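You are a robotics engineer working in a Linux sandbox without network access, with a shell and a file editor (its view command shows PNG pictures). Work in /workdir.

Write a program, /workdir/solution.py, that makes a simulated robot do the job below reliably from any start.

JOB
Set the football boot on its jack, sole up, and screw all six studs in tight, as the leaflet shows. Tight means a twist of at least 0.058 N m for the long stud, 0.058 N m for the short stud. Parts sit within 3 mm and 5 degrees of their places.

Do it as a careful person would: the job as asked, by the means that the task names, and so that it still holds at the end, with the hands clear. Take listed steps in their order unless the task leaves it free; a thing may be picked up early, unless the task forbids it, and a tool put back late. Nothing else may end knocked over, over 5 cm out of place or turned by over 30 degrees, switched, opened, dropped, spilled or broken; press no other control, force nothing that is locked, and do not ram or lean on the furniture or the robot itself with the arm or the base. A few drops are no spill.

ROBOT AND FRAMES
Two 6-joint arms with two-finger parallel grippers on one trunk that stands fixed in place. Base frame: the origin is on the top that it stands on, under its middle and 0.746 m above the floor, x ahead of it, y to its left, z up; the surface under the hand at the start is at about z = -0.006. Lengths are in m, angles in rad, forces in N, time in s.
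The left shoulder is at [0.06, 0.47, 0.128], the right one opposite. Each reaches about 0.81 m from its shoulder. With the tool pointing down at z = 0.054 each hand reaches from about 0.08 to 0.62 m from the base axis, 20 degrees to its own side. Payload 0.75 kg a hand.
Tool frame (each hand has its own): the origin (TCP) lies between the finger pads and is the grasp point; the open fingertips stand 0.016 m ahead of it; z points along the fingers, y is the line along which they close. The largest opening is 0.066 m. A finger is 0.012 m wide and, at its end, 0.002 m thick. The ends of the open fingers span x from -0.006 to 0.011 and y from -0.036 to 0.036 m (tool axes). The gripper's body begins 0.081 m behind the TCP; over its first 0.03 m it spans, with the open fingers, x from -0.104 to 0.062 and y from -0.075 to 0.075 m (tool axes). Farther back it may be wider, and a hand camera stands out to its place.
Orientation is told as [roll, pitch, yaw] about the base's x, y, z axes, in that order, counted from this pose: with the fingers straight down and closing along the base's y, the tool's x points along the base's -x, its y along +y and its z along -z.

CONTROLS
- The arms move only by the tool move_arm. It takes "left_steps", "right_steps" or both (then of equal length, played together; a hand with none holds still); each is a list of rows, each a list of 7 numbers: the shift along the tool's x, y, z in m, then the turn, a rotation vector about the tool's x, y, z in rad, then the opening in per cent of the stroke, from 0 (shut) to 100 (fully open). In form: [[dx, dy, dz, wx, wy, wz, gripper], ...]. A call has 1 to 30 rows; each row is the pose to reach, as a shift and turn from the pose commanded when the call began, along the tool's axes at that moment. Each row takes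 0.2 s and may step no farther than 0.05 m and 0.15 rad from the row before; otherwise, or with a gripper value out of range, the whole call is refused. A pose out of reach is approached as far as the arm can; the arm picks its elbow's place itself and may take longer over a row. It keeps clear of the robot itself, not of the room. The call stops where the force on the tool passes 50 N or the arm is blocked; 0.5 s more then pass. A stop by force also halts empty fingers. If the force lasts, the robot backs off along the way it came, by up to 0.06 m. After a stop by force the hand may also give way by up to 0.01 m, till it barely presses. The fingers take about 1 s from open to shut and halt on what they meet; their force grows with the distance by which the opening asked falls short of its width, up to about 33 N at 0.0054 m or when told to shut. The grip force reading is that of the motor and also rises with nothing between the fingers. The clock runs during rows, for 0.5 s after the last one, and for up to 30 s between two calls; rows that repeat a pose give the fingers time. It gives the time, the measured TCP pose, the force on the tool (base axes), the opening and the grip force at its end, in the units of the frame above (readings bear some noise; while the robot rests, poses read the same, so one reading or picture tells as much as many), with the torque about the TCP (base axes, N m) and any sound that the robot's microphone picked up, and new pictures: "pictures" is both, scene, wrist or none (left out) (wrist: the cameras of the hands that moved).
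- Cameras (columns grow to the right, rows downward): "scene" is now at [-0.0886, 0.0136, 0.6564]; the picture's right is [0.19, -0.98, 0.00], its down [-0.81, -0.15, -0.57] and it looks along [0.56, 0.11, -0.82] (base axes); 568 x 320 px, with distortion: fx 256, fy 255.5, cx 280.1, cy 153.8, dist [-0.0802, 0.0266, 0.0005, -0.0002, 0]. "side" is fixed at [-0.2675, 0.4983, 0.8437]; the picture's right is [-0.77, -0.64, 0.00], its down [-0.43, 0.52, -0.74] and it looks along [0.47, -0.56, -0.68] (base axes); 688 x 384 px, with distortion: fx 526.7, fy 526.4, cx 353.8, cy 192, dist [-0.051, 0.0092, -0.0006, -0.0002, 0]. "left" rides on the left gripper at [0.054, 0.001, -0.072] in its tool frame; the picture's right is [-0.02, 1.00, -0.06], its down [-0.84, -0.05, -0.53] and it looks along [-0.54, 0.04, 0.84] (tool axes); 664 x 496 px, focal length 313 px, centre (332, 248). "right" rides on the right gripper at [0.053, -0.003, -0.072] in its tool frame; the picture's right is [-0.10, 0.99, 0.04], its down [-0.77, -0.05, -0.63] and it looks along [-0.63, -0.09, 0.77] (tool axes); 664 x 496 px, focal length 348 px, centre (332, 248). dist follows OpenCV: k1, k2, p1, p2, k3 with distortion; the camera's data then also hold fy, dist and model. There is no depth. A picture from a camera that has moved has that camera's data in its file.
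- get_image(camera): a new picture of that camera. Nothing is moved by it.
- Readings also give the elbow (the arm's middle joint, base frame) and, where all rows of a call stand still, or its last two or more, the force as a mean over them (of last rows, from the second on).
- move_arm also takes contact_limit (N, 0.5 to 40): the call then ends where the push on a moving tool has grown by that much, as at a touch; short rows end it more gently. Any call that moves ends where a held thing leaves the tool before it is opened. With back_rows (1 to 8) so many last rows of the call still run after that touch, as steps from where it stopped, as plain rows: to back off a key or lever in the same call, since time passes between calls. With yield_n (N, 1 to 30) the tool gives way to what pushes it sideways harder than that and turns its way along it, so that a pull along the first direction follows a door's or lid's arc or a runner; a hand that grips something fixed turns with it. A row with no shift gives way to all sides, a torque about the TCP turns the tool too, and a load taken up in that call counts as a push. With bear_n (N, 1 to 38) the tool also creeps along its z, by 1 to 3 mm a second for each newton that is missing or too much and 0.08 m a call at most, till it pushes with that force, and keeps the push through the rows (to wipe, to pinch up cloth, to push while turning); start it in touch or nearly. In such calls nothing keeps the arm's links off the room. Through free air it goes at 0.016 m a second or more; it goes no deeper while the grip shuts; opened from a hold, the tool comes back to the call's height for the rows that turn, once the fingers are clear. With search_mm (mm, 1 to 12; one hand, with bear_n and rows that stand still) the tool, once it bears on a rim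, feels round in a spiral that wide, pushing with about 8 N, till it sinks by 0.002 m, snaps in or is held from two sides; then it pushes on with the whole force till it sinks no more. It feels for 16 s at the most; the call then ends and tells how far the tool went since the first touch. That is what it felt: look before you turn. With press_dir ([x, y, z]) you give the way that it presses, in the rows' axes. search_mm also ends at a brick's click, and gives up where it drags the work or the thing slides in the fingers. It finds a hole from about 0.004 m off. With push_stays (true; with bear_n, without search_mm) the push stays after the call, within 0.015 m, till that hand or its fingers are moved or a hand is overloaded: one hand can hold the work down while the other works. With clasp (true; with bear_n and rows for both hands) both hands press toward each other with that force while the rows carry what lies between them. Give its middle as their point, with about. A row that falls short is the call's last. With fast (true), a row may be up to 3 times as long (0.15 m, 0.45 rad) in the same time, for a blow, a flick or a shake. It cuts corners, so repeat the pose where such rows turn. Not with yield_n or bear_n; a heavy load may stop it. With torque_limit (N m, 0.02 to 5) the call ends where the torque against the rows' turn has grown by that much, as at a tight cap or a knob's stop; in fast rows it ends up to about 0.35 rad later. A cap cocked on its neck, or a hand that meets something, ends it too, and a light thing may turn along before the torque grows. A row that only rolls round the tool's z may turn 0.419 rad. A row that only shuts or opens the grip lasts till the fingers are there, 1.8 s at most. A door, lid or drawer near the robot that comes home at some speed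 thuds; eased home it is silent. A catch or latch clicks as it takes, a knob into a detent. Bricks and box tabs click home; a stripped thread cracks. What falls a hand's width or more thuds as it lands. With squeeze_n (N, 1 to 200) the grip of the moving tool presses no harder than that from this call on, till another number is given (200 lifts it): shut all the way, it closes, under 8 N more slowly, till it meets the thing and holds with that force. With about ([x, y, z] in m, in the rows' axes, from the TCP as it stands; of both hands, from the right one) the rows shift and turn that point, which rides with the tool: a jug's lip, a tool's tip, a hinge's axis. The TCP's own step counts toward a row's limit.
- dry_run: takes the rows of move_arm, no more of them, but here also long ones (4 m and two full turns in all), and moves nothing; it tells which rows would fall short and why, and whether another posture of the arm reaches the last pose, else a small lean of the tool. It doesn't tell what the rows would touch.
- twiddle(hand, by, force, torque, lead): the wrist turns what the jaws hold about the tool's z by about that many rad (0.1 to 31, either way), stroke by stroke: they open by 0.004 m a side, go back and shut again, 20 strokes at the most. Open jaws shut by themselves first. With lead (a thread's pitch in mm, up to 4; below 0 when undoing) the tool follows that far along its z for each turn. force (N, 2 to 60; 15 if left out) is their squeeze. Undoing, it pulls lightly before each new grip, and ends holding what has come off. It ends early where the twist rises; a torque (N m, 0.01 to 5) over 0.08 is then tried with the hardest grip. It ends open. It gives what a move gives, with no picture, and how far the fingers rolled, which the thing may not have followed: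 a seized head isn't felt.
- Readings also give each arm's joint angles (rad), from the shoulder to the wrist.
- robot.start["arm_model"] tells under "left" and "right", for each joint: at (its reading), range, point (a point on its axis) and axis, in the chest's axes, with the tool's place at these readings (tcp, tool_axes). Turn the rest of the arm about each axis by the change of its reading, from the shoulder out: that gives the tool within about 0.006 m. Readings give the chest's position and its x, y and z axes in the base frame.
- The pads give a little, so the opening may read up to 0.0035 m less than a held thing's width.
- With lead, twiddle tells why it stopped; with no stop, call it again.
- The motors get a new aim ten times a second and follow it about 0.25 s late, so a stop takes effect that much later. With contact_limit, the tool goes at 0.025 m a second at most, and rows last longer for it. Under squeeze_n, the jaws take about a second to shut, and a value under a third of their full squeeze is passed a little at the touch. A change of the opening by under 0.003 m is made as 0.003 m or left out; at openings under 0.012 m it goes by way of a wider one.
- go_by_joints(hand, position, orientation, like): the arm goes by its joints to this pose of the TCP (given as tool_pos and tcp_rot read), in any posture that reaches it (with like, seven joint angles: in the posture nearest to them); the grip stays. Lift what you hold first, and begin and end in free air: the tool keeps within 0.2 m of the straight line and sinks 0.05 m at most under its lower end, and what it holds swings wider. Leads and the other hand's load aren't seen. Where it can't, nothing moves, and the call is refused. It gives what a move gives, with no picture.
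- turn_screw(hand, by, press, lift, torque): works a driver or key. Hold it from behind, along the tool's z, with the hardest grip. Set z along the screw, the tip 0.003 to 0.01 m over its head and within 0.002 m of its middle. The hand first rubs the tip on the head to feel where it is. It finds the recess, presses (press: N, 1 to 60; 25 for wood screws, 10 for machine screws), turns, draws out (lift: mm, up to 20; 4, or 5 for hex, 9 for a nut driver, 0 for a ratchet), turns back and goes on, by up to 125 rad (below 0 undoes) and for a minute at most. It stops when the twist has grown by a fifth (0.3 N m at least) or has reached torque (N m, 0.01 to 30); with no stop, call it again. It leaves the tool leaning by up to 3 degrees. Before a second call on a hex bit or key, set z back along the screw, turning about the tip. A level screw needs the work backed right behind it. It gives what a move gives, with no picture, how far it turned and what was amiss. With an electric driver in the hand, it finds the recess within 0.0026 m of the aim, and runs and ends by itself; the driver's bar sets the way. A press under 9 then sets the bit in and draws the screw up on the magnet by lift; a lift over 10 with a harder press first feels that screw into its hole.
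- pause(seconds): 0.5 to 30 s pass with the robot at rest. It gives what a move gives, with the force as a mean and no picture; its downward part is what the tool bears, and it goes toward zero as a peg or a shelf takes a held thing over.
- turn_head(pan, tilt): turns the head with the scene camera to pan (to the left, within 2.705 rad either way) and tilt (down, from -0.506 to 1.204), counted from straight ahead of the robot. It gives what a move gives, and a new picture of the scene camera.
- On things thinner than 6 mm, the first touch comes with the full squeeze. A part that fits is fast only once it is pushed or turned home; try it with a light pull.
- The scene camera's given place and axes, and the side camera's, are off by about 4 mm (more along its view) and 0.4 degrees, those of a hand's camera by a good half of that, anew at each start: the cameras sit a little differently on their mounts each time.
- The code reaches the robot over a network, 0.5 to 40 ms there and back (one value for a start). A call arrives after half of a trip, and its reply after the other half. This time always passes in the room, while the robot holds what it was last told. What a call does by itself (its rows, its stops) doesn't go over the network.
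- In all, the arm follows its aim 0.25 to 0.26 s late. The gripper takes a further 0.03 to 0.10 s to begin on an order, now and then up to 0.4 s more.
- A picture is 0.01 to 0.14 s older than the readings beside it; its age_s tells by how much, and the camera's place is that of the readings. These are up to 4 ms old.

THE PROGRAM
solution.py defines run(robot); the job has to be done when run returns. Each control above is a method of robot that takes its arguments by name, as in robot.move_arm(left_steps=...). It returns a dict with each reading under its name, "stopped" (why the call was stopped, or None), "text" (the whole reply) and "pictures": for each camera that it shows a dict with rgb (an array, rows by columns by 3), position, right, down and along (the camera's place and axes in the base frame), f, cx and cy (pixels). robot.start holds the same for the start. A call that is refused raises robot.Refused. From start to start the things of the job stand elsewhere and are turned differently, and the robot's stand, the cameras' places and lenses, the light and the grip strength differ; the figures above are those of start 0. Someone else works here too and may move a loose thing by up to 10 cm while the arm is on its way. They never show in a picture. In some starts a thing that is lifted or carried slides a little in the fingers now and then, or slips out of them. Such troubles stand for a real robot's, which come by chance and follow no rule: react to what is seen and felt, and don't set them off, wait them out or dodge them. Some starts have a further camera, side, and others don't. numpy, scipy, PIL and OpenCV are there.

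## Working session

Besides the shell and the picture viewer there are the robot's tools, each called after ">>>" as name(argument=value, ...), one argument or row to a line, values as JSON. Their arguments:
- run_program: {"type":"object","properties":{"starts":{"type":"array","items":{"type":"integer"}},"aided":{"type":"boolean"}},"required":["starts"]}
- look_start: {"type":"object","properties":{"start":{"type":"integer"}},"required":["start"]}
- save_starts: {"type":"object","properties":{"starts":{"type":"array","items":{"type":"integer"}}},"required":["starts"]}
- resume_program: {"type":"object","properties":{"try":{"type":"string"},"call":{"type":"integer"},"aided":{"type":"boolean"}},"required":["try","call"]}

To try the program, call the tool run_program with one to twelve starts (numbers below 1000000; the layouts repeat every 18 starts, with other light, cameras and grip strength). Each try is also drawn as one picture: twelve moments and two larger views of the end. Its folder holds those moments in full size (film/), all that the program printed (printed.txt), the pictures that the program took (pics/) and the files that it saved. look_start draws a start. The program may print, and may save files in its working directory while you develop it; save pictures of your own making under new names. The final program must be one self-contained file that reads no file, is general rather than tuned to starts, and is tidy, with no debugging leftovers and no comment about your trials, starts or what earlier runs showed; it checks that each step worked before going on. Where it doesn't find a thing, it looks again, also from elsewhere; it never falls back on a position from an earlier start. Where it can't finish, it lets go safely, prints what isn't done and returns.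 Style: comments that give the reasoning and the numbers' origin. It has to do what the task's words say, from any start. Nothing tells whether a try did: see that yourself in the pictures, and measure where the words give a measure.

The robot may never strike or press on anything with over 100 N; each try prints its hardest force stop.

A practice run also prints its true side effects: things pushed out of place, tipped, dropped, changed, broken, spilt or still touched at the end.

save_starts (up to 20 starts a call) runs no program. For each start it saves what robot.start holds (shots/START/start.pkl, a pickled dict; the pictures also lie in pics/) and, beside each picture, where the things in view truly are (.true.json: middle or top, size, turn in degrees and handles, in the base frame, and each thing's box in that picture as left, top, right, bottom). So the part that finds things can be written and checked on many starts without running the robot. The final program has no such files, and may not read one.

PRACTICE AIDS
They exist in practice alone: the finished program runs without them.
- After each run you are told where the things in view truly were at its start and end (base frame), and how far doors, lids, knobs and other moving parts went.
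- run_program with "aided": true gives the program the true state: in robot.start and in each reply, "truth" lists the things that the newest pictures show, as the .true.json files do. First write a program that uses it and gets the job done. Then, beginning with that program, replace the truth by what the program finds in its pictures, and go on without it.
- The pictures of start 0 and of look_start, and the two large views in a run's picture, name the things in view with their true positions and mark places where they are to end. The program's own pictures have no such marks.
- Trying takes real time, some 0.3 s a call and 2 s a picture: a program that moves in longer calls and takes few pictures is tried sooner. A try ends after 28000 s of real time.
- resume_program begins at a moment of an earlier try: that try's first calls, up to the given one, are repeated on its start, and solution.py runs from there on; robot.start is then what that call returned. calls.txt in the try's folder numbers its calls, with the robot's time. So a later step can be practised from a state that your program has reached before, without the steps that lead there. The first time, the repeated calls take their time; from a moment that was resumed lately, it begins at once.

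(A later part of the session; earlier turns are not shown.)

```bash
cd /workdir && cat src/84_fetch.py src/86_screw.py src/90_run.py
```

```text
# ------------------------------------------------ finding and fetching studs

KINDS = ["short"] * 4 + ["long"] * 2        # for each socket, in the leaflet's order
ASTRIDE = 0.027                             # the opening round a stud: 5 mm to spare on each side
HOVER = 0.025


def inspect(shop, place):
    """Look closely at a place; gives the stud that lies there, or None."""
    bench, arm = shop.bench, shop.nearest_arm(place)
    view = shop.look_at(arm, place + ring(0.012, 0.008, 8), (0.13, 0.3), 0.9)
    near = [spot for spot in likely_places([view], bench, Solids(shop.things()))
            if length((spot - place)[:2]) < 0.02]
    if not near:
        note("inspect: nothing", view.no, place * 1e3)
        return None
    stud = Stud(colour_kind([view], near[0]), shift(near[0]), bench.mm)
    fit = stud.fit_resting([view], bench.ground(near[0]), 0.008)
    note("inspect", view.no, stud.kind, fit, stud.place * 1e3, stud)
    return stud if fit > 0.3 else None


def wide_views(shop):
    """Fresh pictures of the whole table: from the head, and from a hand over each part."""
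    for arm in shop.arms:
        arm.opening = OPEN
        arm.park()
    views = [shop.overview()]
    for y in (0.22, 0.03, -0.14, -0.32):
        for x in (0.16, 0.36):
            place = np.array([x, y, shop.bench.table + 0.02]) + RANDOM.uniform(-0.03, 0.03, 3) * [1, 1, 0]
            views.append(shop.look_at(shop.nearest_arm(place), place + ring(0.05, 0, 8), (0.3, 0.42)))
    return views


def survey(shop, views=None):
    """Find the studs whose places are not known."""
    in_vain = []
    for _ in range(3):
        if len(shop.studs) == len(KINDS):
            return
        places = likely_places(views or wide_views(shop), shop.bench, Solids(shop.furniture()))
        views, misses = None, 0
        for place in places:
            known = in_vain + [stud.place for stud in shop.studs]
            if len(shop.studs) == len(KINDS) or misses == 3:
                break
            if all(length((place - other)[:2]) > 0.014 for other in known):
                stud = inspect(shop, place)
                if stud and all(length(stud.place - other.place) > 0.012 for other in shop.studs):
                    shop.studs.append(stud)
                else:
                    in_vain.append(place)
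                    misses += 1


def pinch(frame, axes, opening):
    """The tool pose, in a stud's frame, that has it as deep between the fingers as the ground
    lets it: the fingertips stay 1 mm above what the stud lies on."""
    grip = pose(axes) @ shift([-0.003, 0, -0.0105])
    tool = frame @ grip
    tips = carry(tool, np.vstack([finger_points(opening, sign)[:6] for sign in (1, -1)]))
    too_low = frame[2, 3] - (FLAT - 1.2) * MM - tips[:, 2].min()
    return backed(grip, max(0, too_low) / max(0.3, -tool[2, 2]))


def side_grip(frame, slant, lean=0.0, flip=0.0):
    """A pinch across the hexagon, the fingers `slant` off the stem's direction and leaning
    sideways by `lean`. Unless it is flipped, the camera is on the dome's side."""
    sine, cosine = math.sin(slant), math.cos(slant)
    axes = rot_z(lean) @ axes_from([0, -sine, -cosine], [0, -cosine, sine]) @ rot_z(flip)
    return pinch(frame, axes, ASTRIDE)


def pick_effort(arm, tool, solids, opening=ASTRIDE):
    """What it costs to come down to this pose: more where there is little room."""
    tools = [tool, raised(tool, HOVER)]
    cost = arm.effort(tools, solids, padded(hand_balls(opening), 0.04))
    if cost < math.inf:
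        roomy = padded(hand_balls(opening + 0.005), 0.12)
        cost = min(cost + 1, arm.effort([raised(tool, 1.5 * MM)], solids, roomy))
    return cost


def stud_in(shop, socket, spin):
    """The pose of a stud whose tip is just at a socket's mouth."""
    mouth = shop.boot @ shift(SOCKETS[socket] * shop.bench.mm)
    return mouth @ pose(rot_y(math.pi) @ rot_z(spin), TIP * shop.bench.mm * UP)


def peeking(tool):
    """Up and back from a socket, so that the camera sees it over the held stud."""
    return shift(0.024 * UP - 0.027 * unit(tool[:3, 2] * [1, 1, 0])) @ tool


def best_spin(shop, arm, socket, grip, solids):
    """The cost and the side from which a stud in this grip is best brought to a socket."""
    balls, choices = padded(hand_balls(ASTRIDE), 0.12), []
    for spin in np.radians(np.arange(0, 360, 12)):
        tool = stud_in(shop, socket, spin) @ grip
        choices.append((arm.effort([tool, raised(tool, HOVER), peeking(tool)], solids, balls), spin))
    return min(choices)


def direct_plans(shop, stud, sockets):
    """Rows of cost, stud, arm, grip and socket: the ways to take it straight to a socket."""
    solids, plans = Solids(shop.things(but=stud)), []
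    for arm, slant in itertools.product(shop.arms, np.radians([30, 40, 47, 55, 63, 72, 80])):
        grips = [(3 * abs(lean), side_grip(stud.frame, slant, lean)) for lean in (0, -0.2, 0.2)]
        cost, grip = min(((extra + pick_effort(arm, stud.frame @ grip, solids), grip)
                          for extra, grip in grips), key=lambda choice: choice[0])
        if cost < math.inf:
            # About 55 degrees shares the turn out well and lets the camera see the stud's tilt.
            cost += 2 * abs(slant - 0.96)
            plans += [(cost + best_spin(shop, arm, socket, grip, solids)[0], stud, arm, grip, socket)
                      for socket in sockets]
    return plans


def any_grips(frame):
    """Rows of extra cost, grip and opening, for merely moving a stud."""
    upright = angle_between(frame[:3, 2], UP)
    grips = [(abs(slant - upright) + 3 * abs(lean), side_grip(frame, slant, lean, flip), ASTRIDE)
             for slant in np.radians(np.arange(30, 151, 15)) for lean in (0, -0.2, 0.2)
             for flip in (0, math.pi)]
    if abs(upright - math.pi / 2) < 0.2:
        # End to end, for a stud that lies along an edge.
        grips += [(1 + abs(lean), pinch(frame, rot_z(lean) @ axes_from([0, -1, 0], [way, 0, 0]), 0.034),
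                   0.034) for lean in np.arange(-0.75, 0.8, 0.25) for way in (1, -1)]
    return grips


def pick_stud(shop, stud, arm, grip, opening=ASTRIDE):
    arm.other.park()
    arm.opening = opening
    arm.travel(raised(stud.frame @ grip, HOVER))
    view = shop.picture(arm)
    across = axes_from(stud.place - view.eye, [1, 0.1, 0])[:, :2].T
    frame, fit = stud.refine(view, stud.slide(view, stud.frame, 0.006, across)[0], MM * across,
                             0.05 * UP[None])
    note("pick", view.no, arm.side, stud.kind, fit, (frame - stud.frame)[:3, 3] * 1e3, turn_of(inverse(stud.frame) @ frame), stud)
    shop.studs.remove(stud)
    if fit < 0.25:
        raise Trouble(f"a {stud.kind} stud is no longer where it was seen")
    arm.line(raised(frame @ grip, 0.004), 0.005)
    miss = arm.settle(frame @ grip, inverse(grip)[:3, 3], 0.8 * MM, MM)
    width = arm.grip(0)
    note("gripped", miss * 1e3, width)
    if not 0.012 < width < opening - 0.008:
        arm.grip(opening)
        arm.line(raised(arm.tool, HOVER))
        raise Trouble(f"the fingers did not close on the {stud.kind} stud")
    arm.hold(inverse(grip), stud.balls())
    arm.line(raised(arm.tool, HOVER), 0.006)


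def free_place(shop, arm, grip, opening):
    """Where a stud in this grip can be laid so that it is easy to fetch later."""
    bench = shop.bench
    solids = Solids(shop.things() + boot_solids(seat_pose(bench), bench.mm))
    places = grid(np.arange(0.12, 0.45, 0.025), np.arange(-0.36, 0.36, 0.025), [0.0]).reshape(-1, 3)
    places[:, 2] = bench.table + FLAT * bench.mm
    around = np.vstack([ring(radius, 0, 12) for radius in (0.01, 0.025, 0.04)])
    for place in sorted(places, key=lambda place: length(place - arm.tool[:3, 3])):
        if solids.distance(place + around).min() < 0.006:
            continue
        choices = []
        for way in np.radians(np.arange(0, 360, 30)):
            frame = pose(rot_z(way) @ turn([math.pi / 2, 0, 0]), place)
            later = min(max(pick_effort(taker, frame @ side_grip(frame, slant), solids)
                            for slant in (0.82, 1.1)) for taker in shop.arms)
            if later < 0.5:
                choices.append((later + pick_effort(arm, frame @ grip, solids, opening), frame))
        choice = cheapest(choice for choice in choices if choice[0] < 1.6)
        if choice:
            return choice[0]
    raise Trouble("there is no free place to lay a stud")


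def lay_down(shop, stud, arm, opening=ASTRIDE):
    grip = inverse(arm.held)
    lying = pose(turn([math.pi / 2, 0, 0]))
    shallow = pinch(lying, grip[:3, :3], opening)
    stud.frame = free_place(shop, arm, shallow, opening)
    tool = max(stud.frame @ grip, stud.frame @ shallow, key=lambda tool: tool[2, 3])
    arm.travel(raised(tool, HOVER))
    arm.line(raised(tool, 0.004), 0.005)
    arm.settle(tool, arm.held[:3, 3], tries=2)
    arm.grip(opening)
    shop.studs.append(stud)
    arm.line(raised(arm.tool, HOVER), 0.006)


def move_stud(shop, stud):
    """Lay a stud that is hard to get at where it is easy; tells whether it could be reached."""
    solids = Solids(shop.things(but=stud))
    choice = cheapest((extra + pick_effort(arm, stud.frame @ grip, solids, opening), arm, grip, opening)
                      for extra, grip, opening in any_grips(stud.frame) for arm in shop.arms)
    if choice is None:
        return False
    arm, grip, opening = choice
    pick_stud(shop, stud, arm, grip, opening)
    lay_down(shop, stud, arm, opening)
    shop.studs.remove(stud)
    shop.studs += filter(None, [inspect(shop, stud.place)])
    return True


def blocked_studs(shop):
    """The studs that could not be fetched with ease once the boot is on the jack."""
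    standing, shop.boot = shop.boot, seat_pose(shop.bench)
    blocked = [stud for stud in shop.studs if not any(
        plan[0] < 2.5 for plan in direct_plans(shop, stud, [KINDS.index(stud.kind)]))]
    shop.boot = standing
    return blocked


# ------------------------------------------------------- screwing a stud in

TIGHT = 0.058               # N m, as the job asks
PITCH = 1.0                 # mm a turn
STROKE = 5 * math.pi / 3    # five flats, so that the fingers meet flats again after going back
SPINNING = 0.024            # the opening that clears the corners


def see_socket(shop, view, socket, more=(), **options):
    """Follow the boot, which has some play on its jack; gives where the socket's mouth is."""
    hiding = Solids(shop.bench.solids() + [stud.solid() for stud in [*shop.studs, *more]])
    boot, fit = track_sole(view, shop.boot, shop.bench.mm, hiding, **options)
    note("socket", view.no, fit, (carry(boot, SOCKETS[socket] * shop.bench.mm) - carry(shop.boot, SOCKETS[socket] * shop.bench.mm)) * 1e3)
    if fit < 0.3:
        raise Trouble("the sole is not to be seen where it should be")
    return boot, carry(boot, SOCKETS[socket] * shop.bench.mm)


def see_held_stud(stud, arm, view):
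    """The stud may have slid or pivoted; the fingers only keep it midway between them."""
    frame = view.tool @ arm.held
    across = axes_from(frame[:3, 3] - view.eye, view.tool[:3, 1])[:, :2].T
    turns = np.array([0.06 * view.tool[:3, 1], 0.15 * frame[:3, 2]])
    stud.frame, fit = stud.refine(view, frame, [[0.5 * MM], [1.5 * MM]] * across, turns)
    note("in hand", view.no, fit, (inverse(frame) @ stud.frame)[:3, 3] * 1e3, turn_of(inverse(frame) @ stud.frame))
    arm.hold(inverse(view.tool) @ stud.frame, stud.balls())


def is_caught(shop, stud, arm, socket):
    """Pull lightly with the wrist: a caught stud holds, or takes the boot along, so the sole
    stays where it is in the hand's picture."""
    def mouth_pixel():
        view, stud.frame = shop.picture(arm), arm.tool @ arm.held
        mouth = see_socket(shop, view, socket, [stud], reach=0.009)[1]
        return view.project(mouth) / view.pixels_per_m(mouth)

    pressing, before, tool = arm.command, mouth_pixel(), arm.tool
    arm.swing([0.006, 0.004], arm.held[:3, 3], free=False)
    slipped = length(mouth_pixel() - before)
    note("tug", slipped * 1e3, (inverse(tool) @ arm.tool)[:3, 3] * 1e3, stud)
    if slipped < 1.2 * MM:
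        arm.send([pressing] * 2)
    return slipped < 1.2 * MM


def start_stud(shop, stud, arm, socket):
    """Stand the held stud in a socket so that the thread catches it, and let go."""
    solids = Solids(shop.things())
    # The thread catches a tip within a millimetre or two; later tries go round the first.
    for aside in np.vstack([np.zeros((2, 3)), ring(1.5 * MM, 0, 3)]):
        cost, spin = best_spin(shop, arm, socket, inverse(arm.held), solids)
        if cost == math.inf:
            break
        arm.travel(peeking(arm.placing(stud_in(shop, socket, spin))))
        view = shop.picture(arm)
        see_held_stud(stud, arm, view)
        shop.boot, mouth = see_socket(shop, view, socket, [stud])
        tool = shift(aside) @ arm.placing(stud_in(shop, socket, spin))
        tool = min((tool @ arm.held @ pose(rot_z(angle)) @ inverse(arm.held)
                    for angle in np.arange(-0.6, 0.61, 0.05)),
                   key=lambda other: length(turn_of(inverse(arm.tool) @ other)))
        tip = carry(arm.held, TIP * stud.mm * UP)
        arm.line(raised(tool, 0.016), 0.008)
        arm.line(raised(tool, 0.008), 0.003)
        miss = arm.settle(raised(tool, 0.005), tip, 0.6 * MM, MM)
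        arm.line(raised(tool, -0.002), 0.0015, free=False)
        note("down", miss * 1e3, (carry(arm.tool, tip) - mouth) * 1e3, arm)
        if is_caught(shop, stud, arm, socket):
            stud.frame, stud.socket = stud_in(shop, socket, spin), socket
            shop.studs.append(stud)
            arm.grip(ASTRIDE)
            arm.line(raised(backed(arm.tool, 0.01), 0.02), 0.006)
            return
        arm.line(raised(tool, HOVER), 0.006, free=False)
    lay_down(shop, stud, arm)
    raise Trouble(f"the thread does not catch the {stud.kind} stud")


def at_roll(arm, tool, angle):
    """The same tool pose, but with the last joint at this angle."""
    return tool @ pose(rot_z(angle - joints_for(arm.side, tool)[5]))


def over(stud, height):
    """The tool along a standing stud with its fingertips at this height over the stud's middle."""
    return stud.frame @ pose(np.diag([1.0, -1, -1]), (height + 0.016) * UP)


def turning_arm(shop, stud):
    solids, balls = Solids(shop.furniture()), padded(hand_balls(SPINNING), 0.05)
    choice = cheapest((arm.effort([at_roll(arm, over(stud, height), angle) for height in (0, 0.02)
                                   for angle in np.linspace(-2.3, 2.3, 7)], solids, balls)
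                       + length(arm.tool[:3, 3] - stud.place), arm) for arm in shop.arms)
    if choice is None:
        raise Trouble("neither hand has room to turn over a stud")
    choice[0].other.park()
    return choice[0]


def see_standing_stud(shop, stud, arm):
    """Measure the stud from two opposite sides; gives the gap that is left under its flange."""
    arm.opening = OPEN
    above = over(stud, DOME[stud.kind][1] * stud.mm + 0.008)
    first = 0.6 if arm.q[5] > -1 else -2.4
    arm.travel(at_roll(arm, above, first))
    views = [shop.picture(arm)]
    arm.roll(-3 if first > 0 else 3)
    views.append(shop.picture(arm))
    boots, mouths = zip(*(see_socket(shop, view, stud.socket) for view in views))
    mouth = crossing(views, mouths)
    shop.boot = shift(mouth - mouths[1]) @ boots[1]
    trials = []
    for spin in np.radians(np.arange(0, 60, 10)):
        for sunk in np.arange(-1, 7, 1.5) * MM:
            frame = raised(stud_in(shop, stud.socket, spin), -sunk)
            trials.append((sum(stud.scorer(view, frame, MM)(frame[None])[0] for view in views), frame))
    fits = max(([stud.refine(view, frame, 0.6 * MM * LEVEL, 0.08 * UP[None]) for view in views]
                for _, frame in sorted(trials, key=lambda trial: trial[0])[-3:]),
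               key=lambda pair: pair[0][1] + pair[1][1])
    stud.frame = pose(between(fits[0][0], fits[1][0], 0.5)[:3, :3],
                      crossing(views, [frame[:3, 3] for frame, _ in fits]))
    gap = stud.place[2] + FOOT * stud.mm - mouth[2]
    note("standing", views[0].no, fits[0][1], fits[1][1], (stud.place - mouth) * 1e3, "gap", gap * 1e3, turn_of(inverse(fits[0][0]) @ fits[1][0])[2], stud)
    if fits[0][1] + fits[1][1] < 0.4:
        shop.studs.remove(stud)
        raise Trouble(f"the {stud.kind} stud does not stand in its socket")
    return gap


def regrip(arm, tool, squeeze):
    """Open, roll back by whole flats, make good the arm's drift and shut again."""
    if not arm.opening:
        arm.grip(SPINNING)
        arm.roll(-math.floor((arm.q[5] + STROKE / 2 + 0.1) / (math.pi / 3)) * math.pi / 3)
    miss = arm.settle(at_roll(arm, tool, arm.q[5]), 0.012 * UP, 1.2 * MM, MM, 3)
    width = arm.grip(0, squeeze)
    note("regrip", miss * 1e3, (arm.tool - tool)[:3, 3] * 1e3, arm)
    if not 0.012 < width < 0.018:
        raise Trouble("the fingers did not close on the standing stud")
    return width


def run_down(arm, tool, angle):
    """Spin a stud in by whole strokes, with a light grip."""
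    while angle > 0.5:
        width = regrip(arm, tool, 10)
        by = min(angle, STROKE / 2 - arm.q[5])
        if arm.roll(by) or abs(arm.width - width) > 2.5 * MM:
            raise Trouble("the fingers came off a stud while turning it")
        angle -= by


def pull_tight(arm, tool):
    """Turn in small steps till the stud stops; gives the twist that it then holds.

    Once it stops, the hexagon prises the fingers apart, and turning on would walk the hand
    off it. The twist is counted from that of the free steps, which is the joint's friction.
    """
    free = []
    for _ in range(4):
        width = regrip(arm, tool, 20)
        while arm.q[5] < STROKE / 2 - 0.2:
            if arm.roll(0.22):
                raise Trouble("the fingers came off a stud while turning it")
            friction = np.median(free + [0.15])
            note("  step", len(free), "%.1f %.2f" % (arm.width * 1e3, arm.twist()))
            if arm.twist() > friction + 0.2 or abs(arm.width - width) > 0.7 * MM:
                readings = [arm.twist()]
                for _ in range(3):
                    arm.roll(0.01)
                    readings.append(arm.twist())
                note("  readings", np.array(readings), friction)
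                if np.mean(readings) > friction + 2 * TIGHT:
                    return np.mean(readings) - friction
            free.append(arm.twist())
    raise Trouble("a stud turns without getting tight")


def tighten(shop, stud):
    arm = turning_arm(shop, stud)
    gap = see_standing_stud(shop, stud, arm)
    # The fingertips stay 2.5 mm over the boss, and the hexagon sinks between them.
    tool = over(stud, FOOT * stud.mm - gap + 2.5 * MM)
    roll = (joints_for(arm.side, tool)[5] + STROKE / 2) % (math.pi / 3) - STROKE / 2
    tool = at_roll(arm, tool, roll)
    arm.opening = SPINNING
    arm.roll(roll - arm.q[5])
    arm.settle(raised(tool, gap + 0.02), 0.012 * UP, along=4 * MM)
    arm.line(raised(tool, 0.002), 0.005)
    try:
        # The gap is known to some tenths of a millimetre; the rest is for the small steps.
        run_down(arm, tool, 2 * math.pi * (gap / stud.mm - 0.9) / PITCH)
        twist = pull_tight(arm, tool)
    finally:
        arm.grip(ASTRIDE)
        arm.line(raised(arm.tool, HOVER), 0.006)
    gap = see_standing_stud(shop, stud, arm)
    if gap > MM:
        raise Trouble(f"a {stud.kind} stud binds {gap / MM:.1f} mm above its seat")
    stud.tight = True
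    print(f"{stud.kind} stud {stud.socket + 1} is seated and held a twist of {twist:.2f} N m")


def fit_stud(shop, kind):
    """Get one more stud of this kind in tight, going on from wherever it is."""
    while not any(stud.socket is not None and not stud.tight for stud in shop.studs):
        loose = [stud for stud in shop.studs if stud.kind == kind and stud.socket is None]
        if not loose:
            survey(shop)
            loose = [stud for stud in shop.studs if stud.kind == kind and stud.socket is None]
        empty = [socket for socket, wanted in enumerate(KINDS)
                 if wanted == kind and all(stud.socket != socket for stud in shop.studs)]
        plan = cheapest(plan for stud in loose for plan in direct_plans(shop, stud, empty))
        if plan:
            stud, arm, grip, socket = plan
            note("plan", arm.side, socket, "slant", math.degrees(math.acos(-grip[2, 2])))
            pick_stud(shop, stud, arm, grip)
            start_stud(shop, stud, arm, socket)
        elif any(move_stud(shop, stud) for stud in loose):
            raise Trouble(f"a {kind} stud had to be laid elsewhere first")
        else:
            raise Trouble(f"no {kind} stud lies within reach")
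    checkpoint(shop, "started")
    tighten(shop, next(stud for stud in shop.studs if stud.socket is not None and not stud.tight))


# ------------------------------------------------------------------ the job

def clear_jack(shop):
    survey(shop)
    for stud in blocked_studs(shop):
        move_stud(shop, stud)


def take_stock(shop):
    """After a mishap: a hand whose fingers have met has lost what it held."""
    for arm in shop.arms:
        if arm.width < 0.008:
            arm.grip(ASTRIDE)


def keep_trying(shop, step, *arguments, tries=6):
    for left in reversed(range(tries)):
        try:
            return step(shop, *arguments)
        except (Trouble, shop.robot.Refused) as trouble:
            note("TROUBLE", trouble)
            take_stock(shop)
            if not left:
                raise
            print(f"trying again: {trouble}")


def work(shop):
    if not shop.mounted:
        keep_trying(shop, clear_jack)
        checkpoint(shop, "cleared")
        keep_trying(shop, mount_boot)
        shop.mounted = True
    for kind in KINDS[sum(stud.tight for stud in shop.studs):]:
        checkpoint(shop, "next stud")
        keep_trying(shop, fit_stud, kind)
    for arm in shop.arms:
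        arm.park()
    print("done")


def run(robot):
    shop = Workshop(robot)
    shop.mounted = False
    survey(shop, shop.get_bearings())
    checkpoint(shop, "surveyed")
    work(shop)
```

```bash
cd /workdir && cat dev/dbg.py dev/off.py dev/ed.py dev/t16.py dev/ds.py dev/t3.py
```

```text
# ---- development only
import pickle, time, traceback, sys
np.set_printoptions(precision=2,suppress=True,linewidth=200)
_LOG=open('log.txt','w'); _T0=time.time(); _PICS=[]; _N=[0]; TRUTH=[None]
def say(*a): print('%4d %4.0f'%(_N[0],time.time()-_T0),*a,file=_LOG,flush=True)
class Spy:
    def __init__(s,r): s.r=r; s.start=r.start; s.Refused=r.Refused; TRUTH[0]=r.start.get('truth')
    def __getattr__(s,n):
        def f(**k):
            r=getattr(s.r,n)(**k); _N[0]+=1
            if r.get('truth'): TRUTH[0]=r['truth']
            ex=[l for l in r['text'].split('\n') if not l.startswith(('left_','right_','chest','head','time','truth','taken','pictures','scene','left:','right:','stops so far')) and 'joints allow' not in l]
            if ex and n!='get_image': say('   !',n,[e[:110] for e in ex],*[(h,r[h+'_tool_pos'],r[h+'_joint angles']) for h in ('left','right') if h+'_steps' in k and 'bear_n' not in k])
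            return r
        return f
_vi=View.__init__
def _vinit(s,picture,arm=None):
    _vi(s,picture,arm); s.no=len(_PICS); cv2.imwrite('v%03d.png'%s.no,s.rgb[...,::-1])
    _PICS.append(dict(pic={k:v for k,v in picture.items() if k!='rgb'},side=arm and arm.side,reply=arm and {k:v for k,v in arm.reply.items() if k not in('pictures','truth')},errors=arm and arm.errors.copy(),truth=TRUTH[0],call=_N[0],boot=_W[0].__dict__.get('boot') if _W else None,held=arm and arm.held,studs=[dict(x.__dict__) for x in _W[0].__dict__.get('studs',[])] if _W else []))
View.__init__=_vinit
def near(p,name=''):
    if not TRUTH[0]: return None
    t=min([t for t in TRUTH[0] if name in t['name']] or TRUTH[0],key=lambda t:length(np.array(t['centre'])-p)); return t['name'][:5],t['centre'],t['yaw'],t['tilt']
def dump(w,name='state.pkl'):
    pickle.dump(dict(pics=_PICS,errors=[a.errors for a in w.arms],numbers=w.bench.numbers,guess=w.bench.guess,leaflet=w.bench.leaflet,boot=w.boot,brackets=[w.brackets[a] for a in w.arms],
        sight={v.no:s for v,s in w.bench.sightings.items()},offs=[w.bench.camera_offsets[a] for a in w.arms],studs=[dict(s.__dict__) for s in w.studs]),open(name,'wb'))
import copy,io,shutil,os
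class _P(pickle.Pickler):
    def persistent_id(s,o):
        if isinstance(o,Spy): return 'robot'
        if isinstance(o,type) and o.__name__ in globals() and globals()[o.__name__] is o and o.__module__==View.__module__: return 'class '+o.__name__
def save(w,tag=''):
    """checkpoint of the whole Workshop, to resume from this call"""
    keep=w.bench.sightings; w.bench.sightings={}
    with open('cp%d.pkl'%_N[0],'wb') as f: _P(f).dump(w)
    w.bench.sightings=keep; say('checkpoint',_N[0],tag); dump(w)
def restore(robot,run,call):
    spy=Spy(robot)
    class U(pickle.Unpickler):
        def persistent_load(s,i): return spy if i=='robot' else globals()[i[6:]]
    w=U(open('/workdir/runs/%s/cp%d.pkl'%(run,call),'rb')).load(); _N[0]=call; _W.append(w)
    for a in w.arms:
        old=a.q_read; a.read(robot.start); say('restored',a.side,(a.q_read-old)*1e3)
    return w
def told(a): r=a.reply; s=a.side; return 'w%.1f g%.0f F%s T%s %s'%(a.width*1e3,r[s+'_grip_force'],np.round(r[s+'_wrist_force'],1),np.round(r[s+'_wrist_torque'],2),r['stopped'] or '')
def tboot():
    t=[t for t in TRUTH[0] or [] if 'boot' in t['name']]; return t and (t[0]['centre'],t[0]['yaw'],t[0]['tilt'])
def _fmt(a):
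    if isinstance(a,(float,np.floating)): return '%.3f'%a
    if isinstance(a,Stud): return 'est y%d t%d | truth %s'%(np.degrees(heading(a.frame[:3,2] if a.frame[2,2]<.95 else a.frame[:3,0])),np.degrees(math.acos(np.clip(a.frame[2,2],-1,1))),near(a.place))
    if isinstance(a,Arm): return told(a)+' sag'+str(np.round(a.sag*1e3))
    return a
def note(*a):
    say(*map(_fmt,a))
    if _PICS: _PICS[-1].setdefault('note',[]).append([dict(x.__dict__) if isinstance(x,Stud) else x for x in a if not isinstance(x,(Arm,Exception))])
def checkpoint(w,tag): save(w,tag)
_W=[]; _wi=Workshop.__init__
def _winit(s,r): _W.append(s); _wi(s,r)
Workshop.__init__=_winit
_run=run
def run(robot):
    try: _run(Spy(robot))
    except Exception: say(traceback.format_exc()); print(traceback.format_exc()[-300:])
    dump(_W[0])
# offline: rebuild a Workshop and its views from a run directory
import sys,pickle,os; sys.path.insert(0,'/workdir')
from sol import *
import sol
np.set_printoptions(precision=2,suppress=True,linewidth=200)
class FakeRobot:
    def __init__(s,start): s.start=start
def load(run,name='state.pkl'):
    d='/workdir/runs/'+run; S=pickle.load(open(d+'/'+name,'rb'))
    w=Workshop(FakeRobot(pickle.load(open('/workdir/shots/0/start.pkl','rb'))))
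    for a,e,b,o in zip(w.arms,S['errors'],S['brackets'],S['offs']): a.errors=e; w.brackets[a]=b; w.bench.camera_offsets[a]=o
    w.bench.numbers,w.bench.guess,w.bench.leaflet,w.boot=S['numbers'],S['guess'],S['leaflet'],S['boot']
    V=[]
    for k,p in enumerate(S['pics']):
        arm=p['side'] and getattr(w,p['side'])
        if arm: arm.read(p['reply'])
        f=d+'/v%03d.png'%k
        v=View(dict(p['pic'],rgb=cv2.imread(f)[...,::-1]),arm); v.no=k; v.truth=p['truth']; v.call=p['call']; v.note=p.get('note') or []; v.boot=p.get('boot'); v.held=p.get('held'); v.studs=p.get('studs'); V.append(v)
    w.bench.sightings={V[k]:s for k,s in S['sight'].items() if k<len(V)}
    return w,V,S
def ortho(v,o,ex,ey,xr,yr,s=4,grid=10,gamma=0.65):
    xs=np.arange(xr[0],xr[1],1/s); ys=np.arange(yr[1],yr[0],-1/s); gx,gy=np.meshgrid(xs,ys)
    P=np.asarray(o)+gx[...,None]*np.asarray(ex)/1e3+gy[...,None]*np.asarray(ey)/1e3; uv=v.project(P).astype(np.float32)-.5
    im=cv2.remap(v.rgb[...,::-1].copy(),uv[...,0],uv[...,1],cv2.INTER_CUBIC); im=(255*(im/255.)**gamma).astype(np.uint8)
    for x in range(int(np.ceil(xr[0]/grid))*grid,xr[1],grid):
        for y in range(int(np.ceil(yr[0]/grid))*grid,yr[1],grid): cv2.drawMarker(im,(int((x-xr[0])*s),int((yr[1]-y)*s)),(0,255,255) if x and y else (0,0,255),0,3)
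        if x%(2*grid)==0: cv2.putText(im,str(x),(int((x-xr[0])*s)-8,10),0,0.35,(255,255,255))
    for y in range(int(np.ceil(yr[0]/grid))*grid,yr[1],grid): cv2.putText(im,str(y),(0,int((yr[1]-y)*s)+3),0,0.35,(255,255,255))
    return im
def tile(ims,cols,out='/workdir/dev/v.png'):
    if os.path.exists(out): os.remove(out)
    h=max(i.shape[0] for i in ims); w=max(i.shape[1] for i in ims); M=np.zeros(((len(ims)+cols-1)//cols*h,cols*w,3),np.uint8)
    for k,i in enumerate(ims): M[k//cols*h:k//cols*h+i.shape[0],k%cols*w:k%cols*w+i.shape[1]]=i
    cv2.imwrite(out,M)
def crop(v,p,half=None,size=240,pts=(),label='',gamma=0.7):
    c=v.project(p); half=half or max(12,0.02*v.pixels_per_m(p)); s=size/2/half
    g=(np.arange(size)+.5)/s-half; uv=(np.stack(np.meshgrid(g,g),-1)+c-.5).astype(np.float32)
    im=cv2.remap(v.rgb[...,::-1].copy(),uv,None,cv2.INTER_CUBIC); im=(255*(im/255.)**gamma).astype(np.uint8)
    for P,col in zip(pts,((255,0,255),(0,255,255),(255,255,0))):
        for u in (v.project(P).reshape(-1,2)-c+half)*s:
            if np.abs(u).max()<5000: cv2.circle(im,(int(u[0]),int(u[1])),0 if len(P)>30 else 2,col,-1)
    cv2.putText(im,'%s %s'%(v.no,label),(2,11),0,0.4,(0,255,255)); return im
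def note(*a): pass
sol.note=note
if os.path.exists('/workdir/dev/v.png'): os.remove('/workdir/dev/v.png')
def sub(f,a,b,n=1):
    f='/workdir/'+f; s=open(f).read(); assert s.count(a)>=1,(f,a)
    assert n==0 or s.count(a)==1,('many',f,a); open(f,'w').write(s.replace(a,b))
def app(f,t): open('/workdir/'+f,'a').write(t)
def cut(f,a,b,new):
    """replace from the start of a up to (not including) b"""
    f='/workdir/'+f; s=open(f).read(); i=s.index(a); j=s.index(b,i+1) if b else len(s); open(f,'w').write(s[:i]+new+s[j:])
from ds import *
import time,multiprocessing as mp
cv2.setNumThreads(1)
def gen():
  for r in sorted(glob.glob('../runs/020_*')+glob.glob('../runs/025_*')):
    for run,v,b,p,t in build([r[8:]]):
        if (run[9:],v.no) in (('0',190),('2',138),('1',88)): continue
        if t and (run[9:],v.no)==('4',16): t=dict(t,yaw=t['yaw']+14)
        if t and (run[9:],v.no)==('1',126): t=dict(t,yaw=-58)
        if run[:3]=='025' and not t: continue
        near=[s for s in likely_places([v],b,Solids(b.solids())) if length((s-p)[:2])<.02]
        if not near: continue
        v.arm=None; b.arms=None; b.camera_offsets=None; v.note=v.truth=None
        yield run,v,b,near[0],t
if not os.path.exists('/tmp/D.pkl'): pickle.dump(list(gen()),open('/tmp/D.pkl','wb'))
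D=pickle.load(open('/tmp/D.pkl','rb'))
def one(k):
    run,v,b,p,t=D[k]; s=Stud(t['name'].split()[0] if t else 'long',shift(p),b.mm)
    fit,lead=s.fit_resting([v],b.ground(p)); v.edge_maps={}
    return fit,lead,math.degrees(angle_between(s.frame[:3,2],true_frame(t,b,p)[:3,2])) if t else -1,s.kind=='long',s.frame
def ev(show=0,step=1,**par):
    old=dict(sol.P_); sol.P_.update(par); ks=list(range(0,len(D),step))
    with mp.Pool(2) as pool: r=pool.map(one,ks)
    sol.P_.update(old); o=np.array([x[:4] for x in r]); none=o[:,2]<0; bad=o[:,2]>12; lo=(o[:,3]>0)&~none&~bad; sh=(o[:,3]==0)&~bad
    print(par,'bad',bad.sum(),'long fit',np.percentile(o[lo,0],[0,5,50]),'lead',np.percentile(o[lo,1],[5,20,50]),'short',np.percentile(o[sh,0],[0,5,50]),np.percentile(o[sh,1],[5,20,50]),'none',np.sort(o[none,0])[-3:],'err',np.percentile(o[lo,2],[50,90]),flush=True)
    if show:
        for k in np.nonzero(bad)[0]: print('  ',D[ks[k]][0],D[ks[k]][1].no,o[k])
    return r
if __name__=='__main__':
    t0=time.time(); print(len(D)); r=ev(1); pickle.dump(r,open('/tmp/r.pkl','wb')); print(time.time()-t0)
# dataset of close stud views -> ds.pkl
from off import *
import glob
def build(runs):
    D=[]
    for run in runs:
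        w,V,S=load(run); b=w.bench; b.sightings={}
        for v in V:
            for n in v.note:
                if n[0]=='inspect':
                    p=n[5]['frame'][:3,3]; t=min(v.truth,key=lambda t:length(t['centre']-p))
                    if length(t['centre']-p)>.025 or 'stud' not in t['name']: t=None
                    elif run=='020_start2' and v.no>170: continue
                    D.append((run,v,b,p,t))
    return D
def true_frame(t,b,p):
    kind=t['name'].split()[0]; tilt=RESTS[kind][np.argmin(abs(RESTS[kind]-math.radians(t['tilt'])))]
    return pose(rot_z(math.radians(t['yaw']+90))@turn([tilt,0,0]),[*p[:2],b.ground(p)+rest_height(kind,tilt)*b.mm])
# planner on the 18 layouts
from off import *
import json,glob,time
def shop_of(k):
    st=pickle.load(open('/workdir/shots/%d/start.pkl'%k,'rb')); w=Workshop(FakeRobot(st)); b=w.bench; v=View(st['pictures']['scene'])
    T={}
    for f in glob.glob('/workdir/shots/%d/pics/*.true.json'%k):
        for t in json.load(open(f))['things']: T[tuple(t['centre'])]=t
    assert b.find_roughly(v); b.find_leaflet(v); bt=[t for t in T.values() if 'boot' in t['name']][0]
    b.numbers[2]=bt['foot_top_z'][0]; b.numbers[4]=bt['size'][0]/.182
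    w.boot=pose(rot_z(math.radians(bt['yaw'])),bt['centre'])@shift(-np.array([47.3,5.5,40])*b.mm)
    for t in T.values():
        if 'stud' in t['name']:
            p=np.array(t['centre']); p[2]=b.table+(FLAT+(PLATE[2] if p[2]-b.table>.013 else 0))*b.mm
            w.studs.append(Stud(t['name'].split()[0],pose(rot_z(math.radians(t['yaw']+90))@turn([math.radians(t['tilt']),0,0]),p),b.mm))
    return w
if __name__=='__main__':
  for k in range(18):
    w=shop_of(k); t0=time.time(); out=[]; standing=w.boot
    for s in w.studs:
        w.boot=seat_pose(w.bench); socks=[i for i in range(6) if KINDS[i]==s.kind]; P=direct_plans(w,s,socks); w.boot=standing
        best=[min([p for p in P if p[4]==i],key=lambda p:p[0],default=[np.inf]) for i in socks]; p=best[0]
        if p[0]<1.4: out.append('%s%d:%.1f/%.1f'%(p[2].side[0],math.degrees(math.acos(-p[3][2,2])),p[0],max(q[0] for q in best)))
        else:
            so=Solids(w.things(but=s)); c=min(((e+pick_effort(a,s.frame@g,so,o),a,g,o) for e,g,o in any_grips(s.frame) for a in w.arms),key=lambda c:c[0])
            try: f=free_place(w,c[1],pinch(pose(turn([math.pi/2,0,0])),c[2][:3,:3],c[3]),c[3]) if c[0]<9 else None
            except Trouble: f=None
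            out.append('[%.1f move %s %.1f o%d%s]'%(p[0],c[1].side[0],c[0],c[3]*1e3,'' if f is not None else ' NOPLACE %s'%(carry(inverse(w.bench.jack),s.place)*1e3).round()))
    g=seating_grip(w); print(k,'tilt %.2f'%math.asin(g[0,2]),*out,'%.0fs'%(time.time()-t0),flush=True)
```

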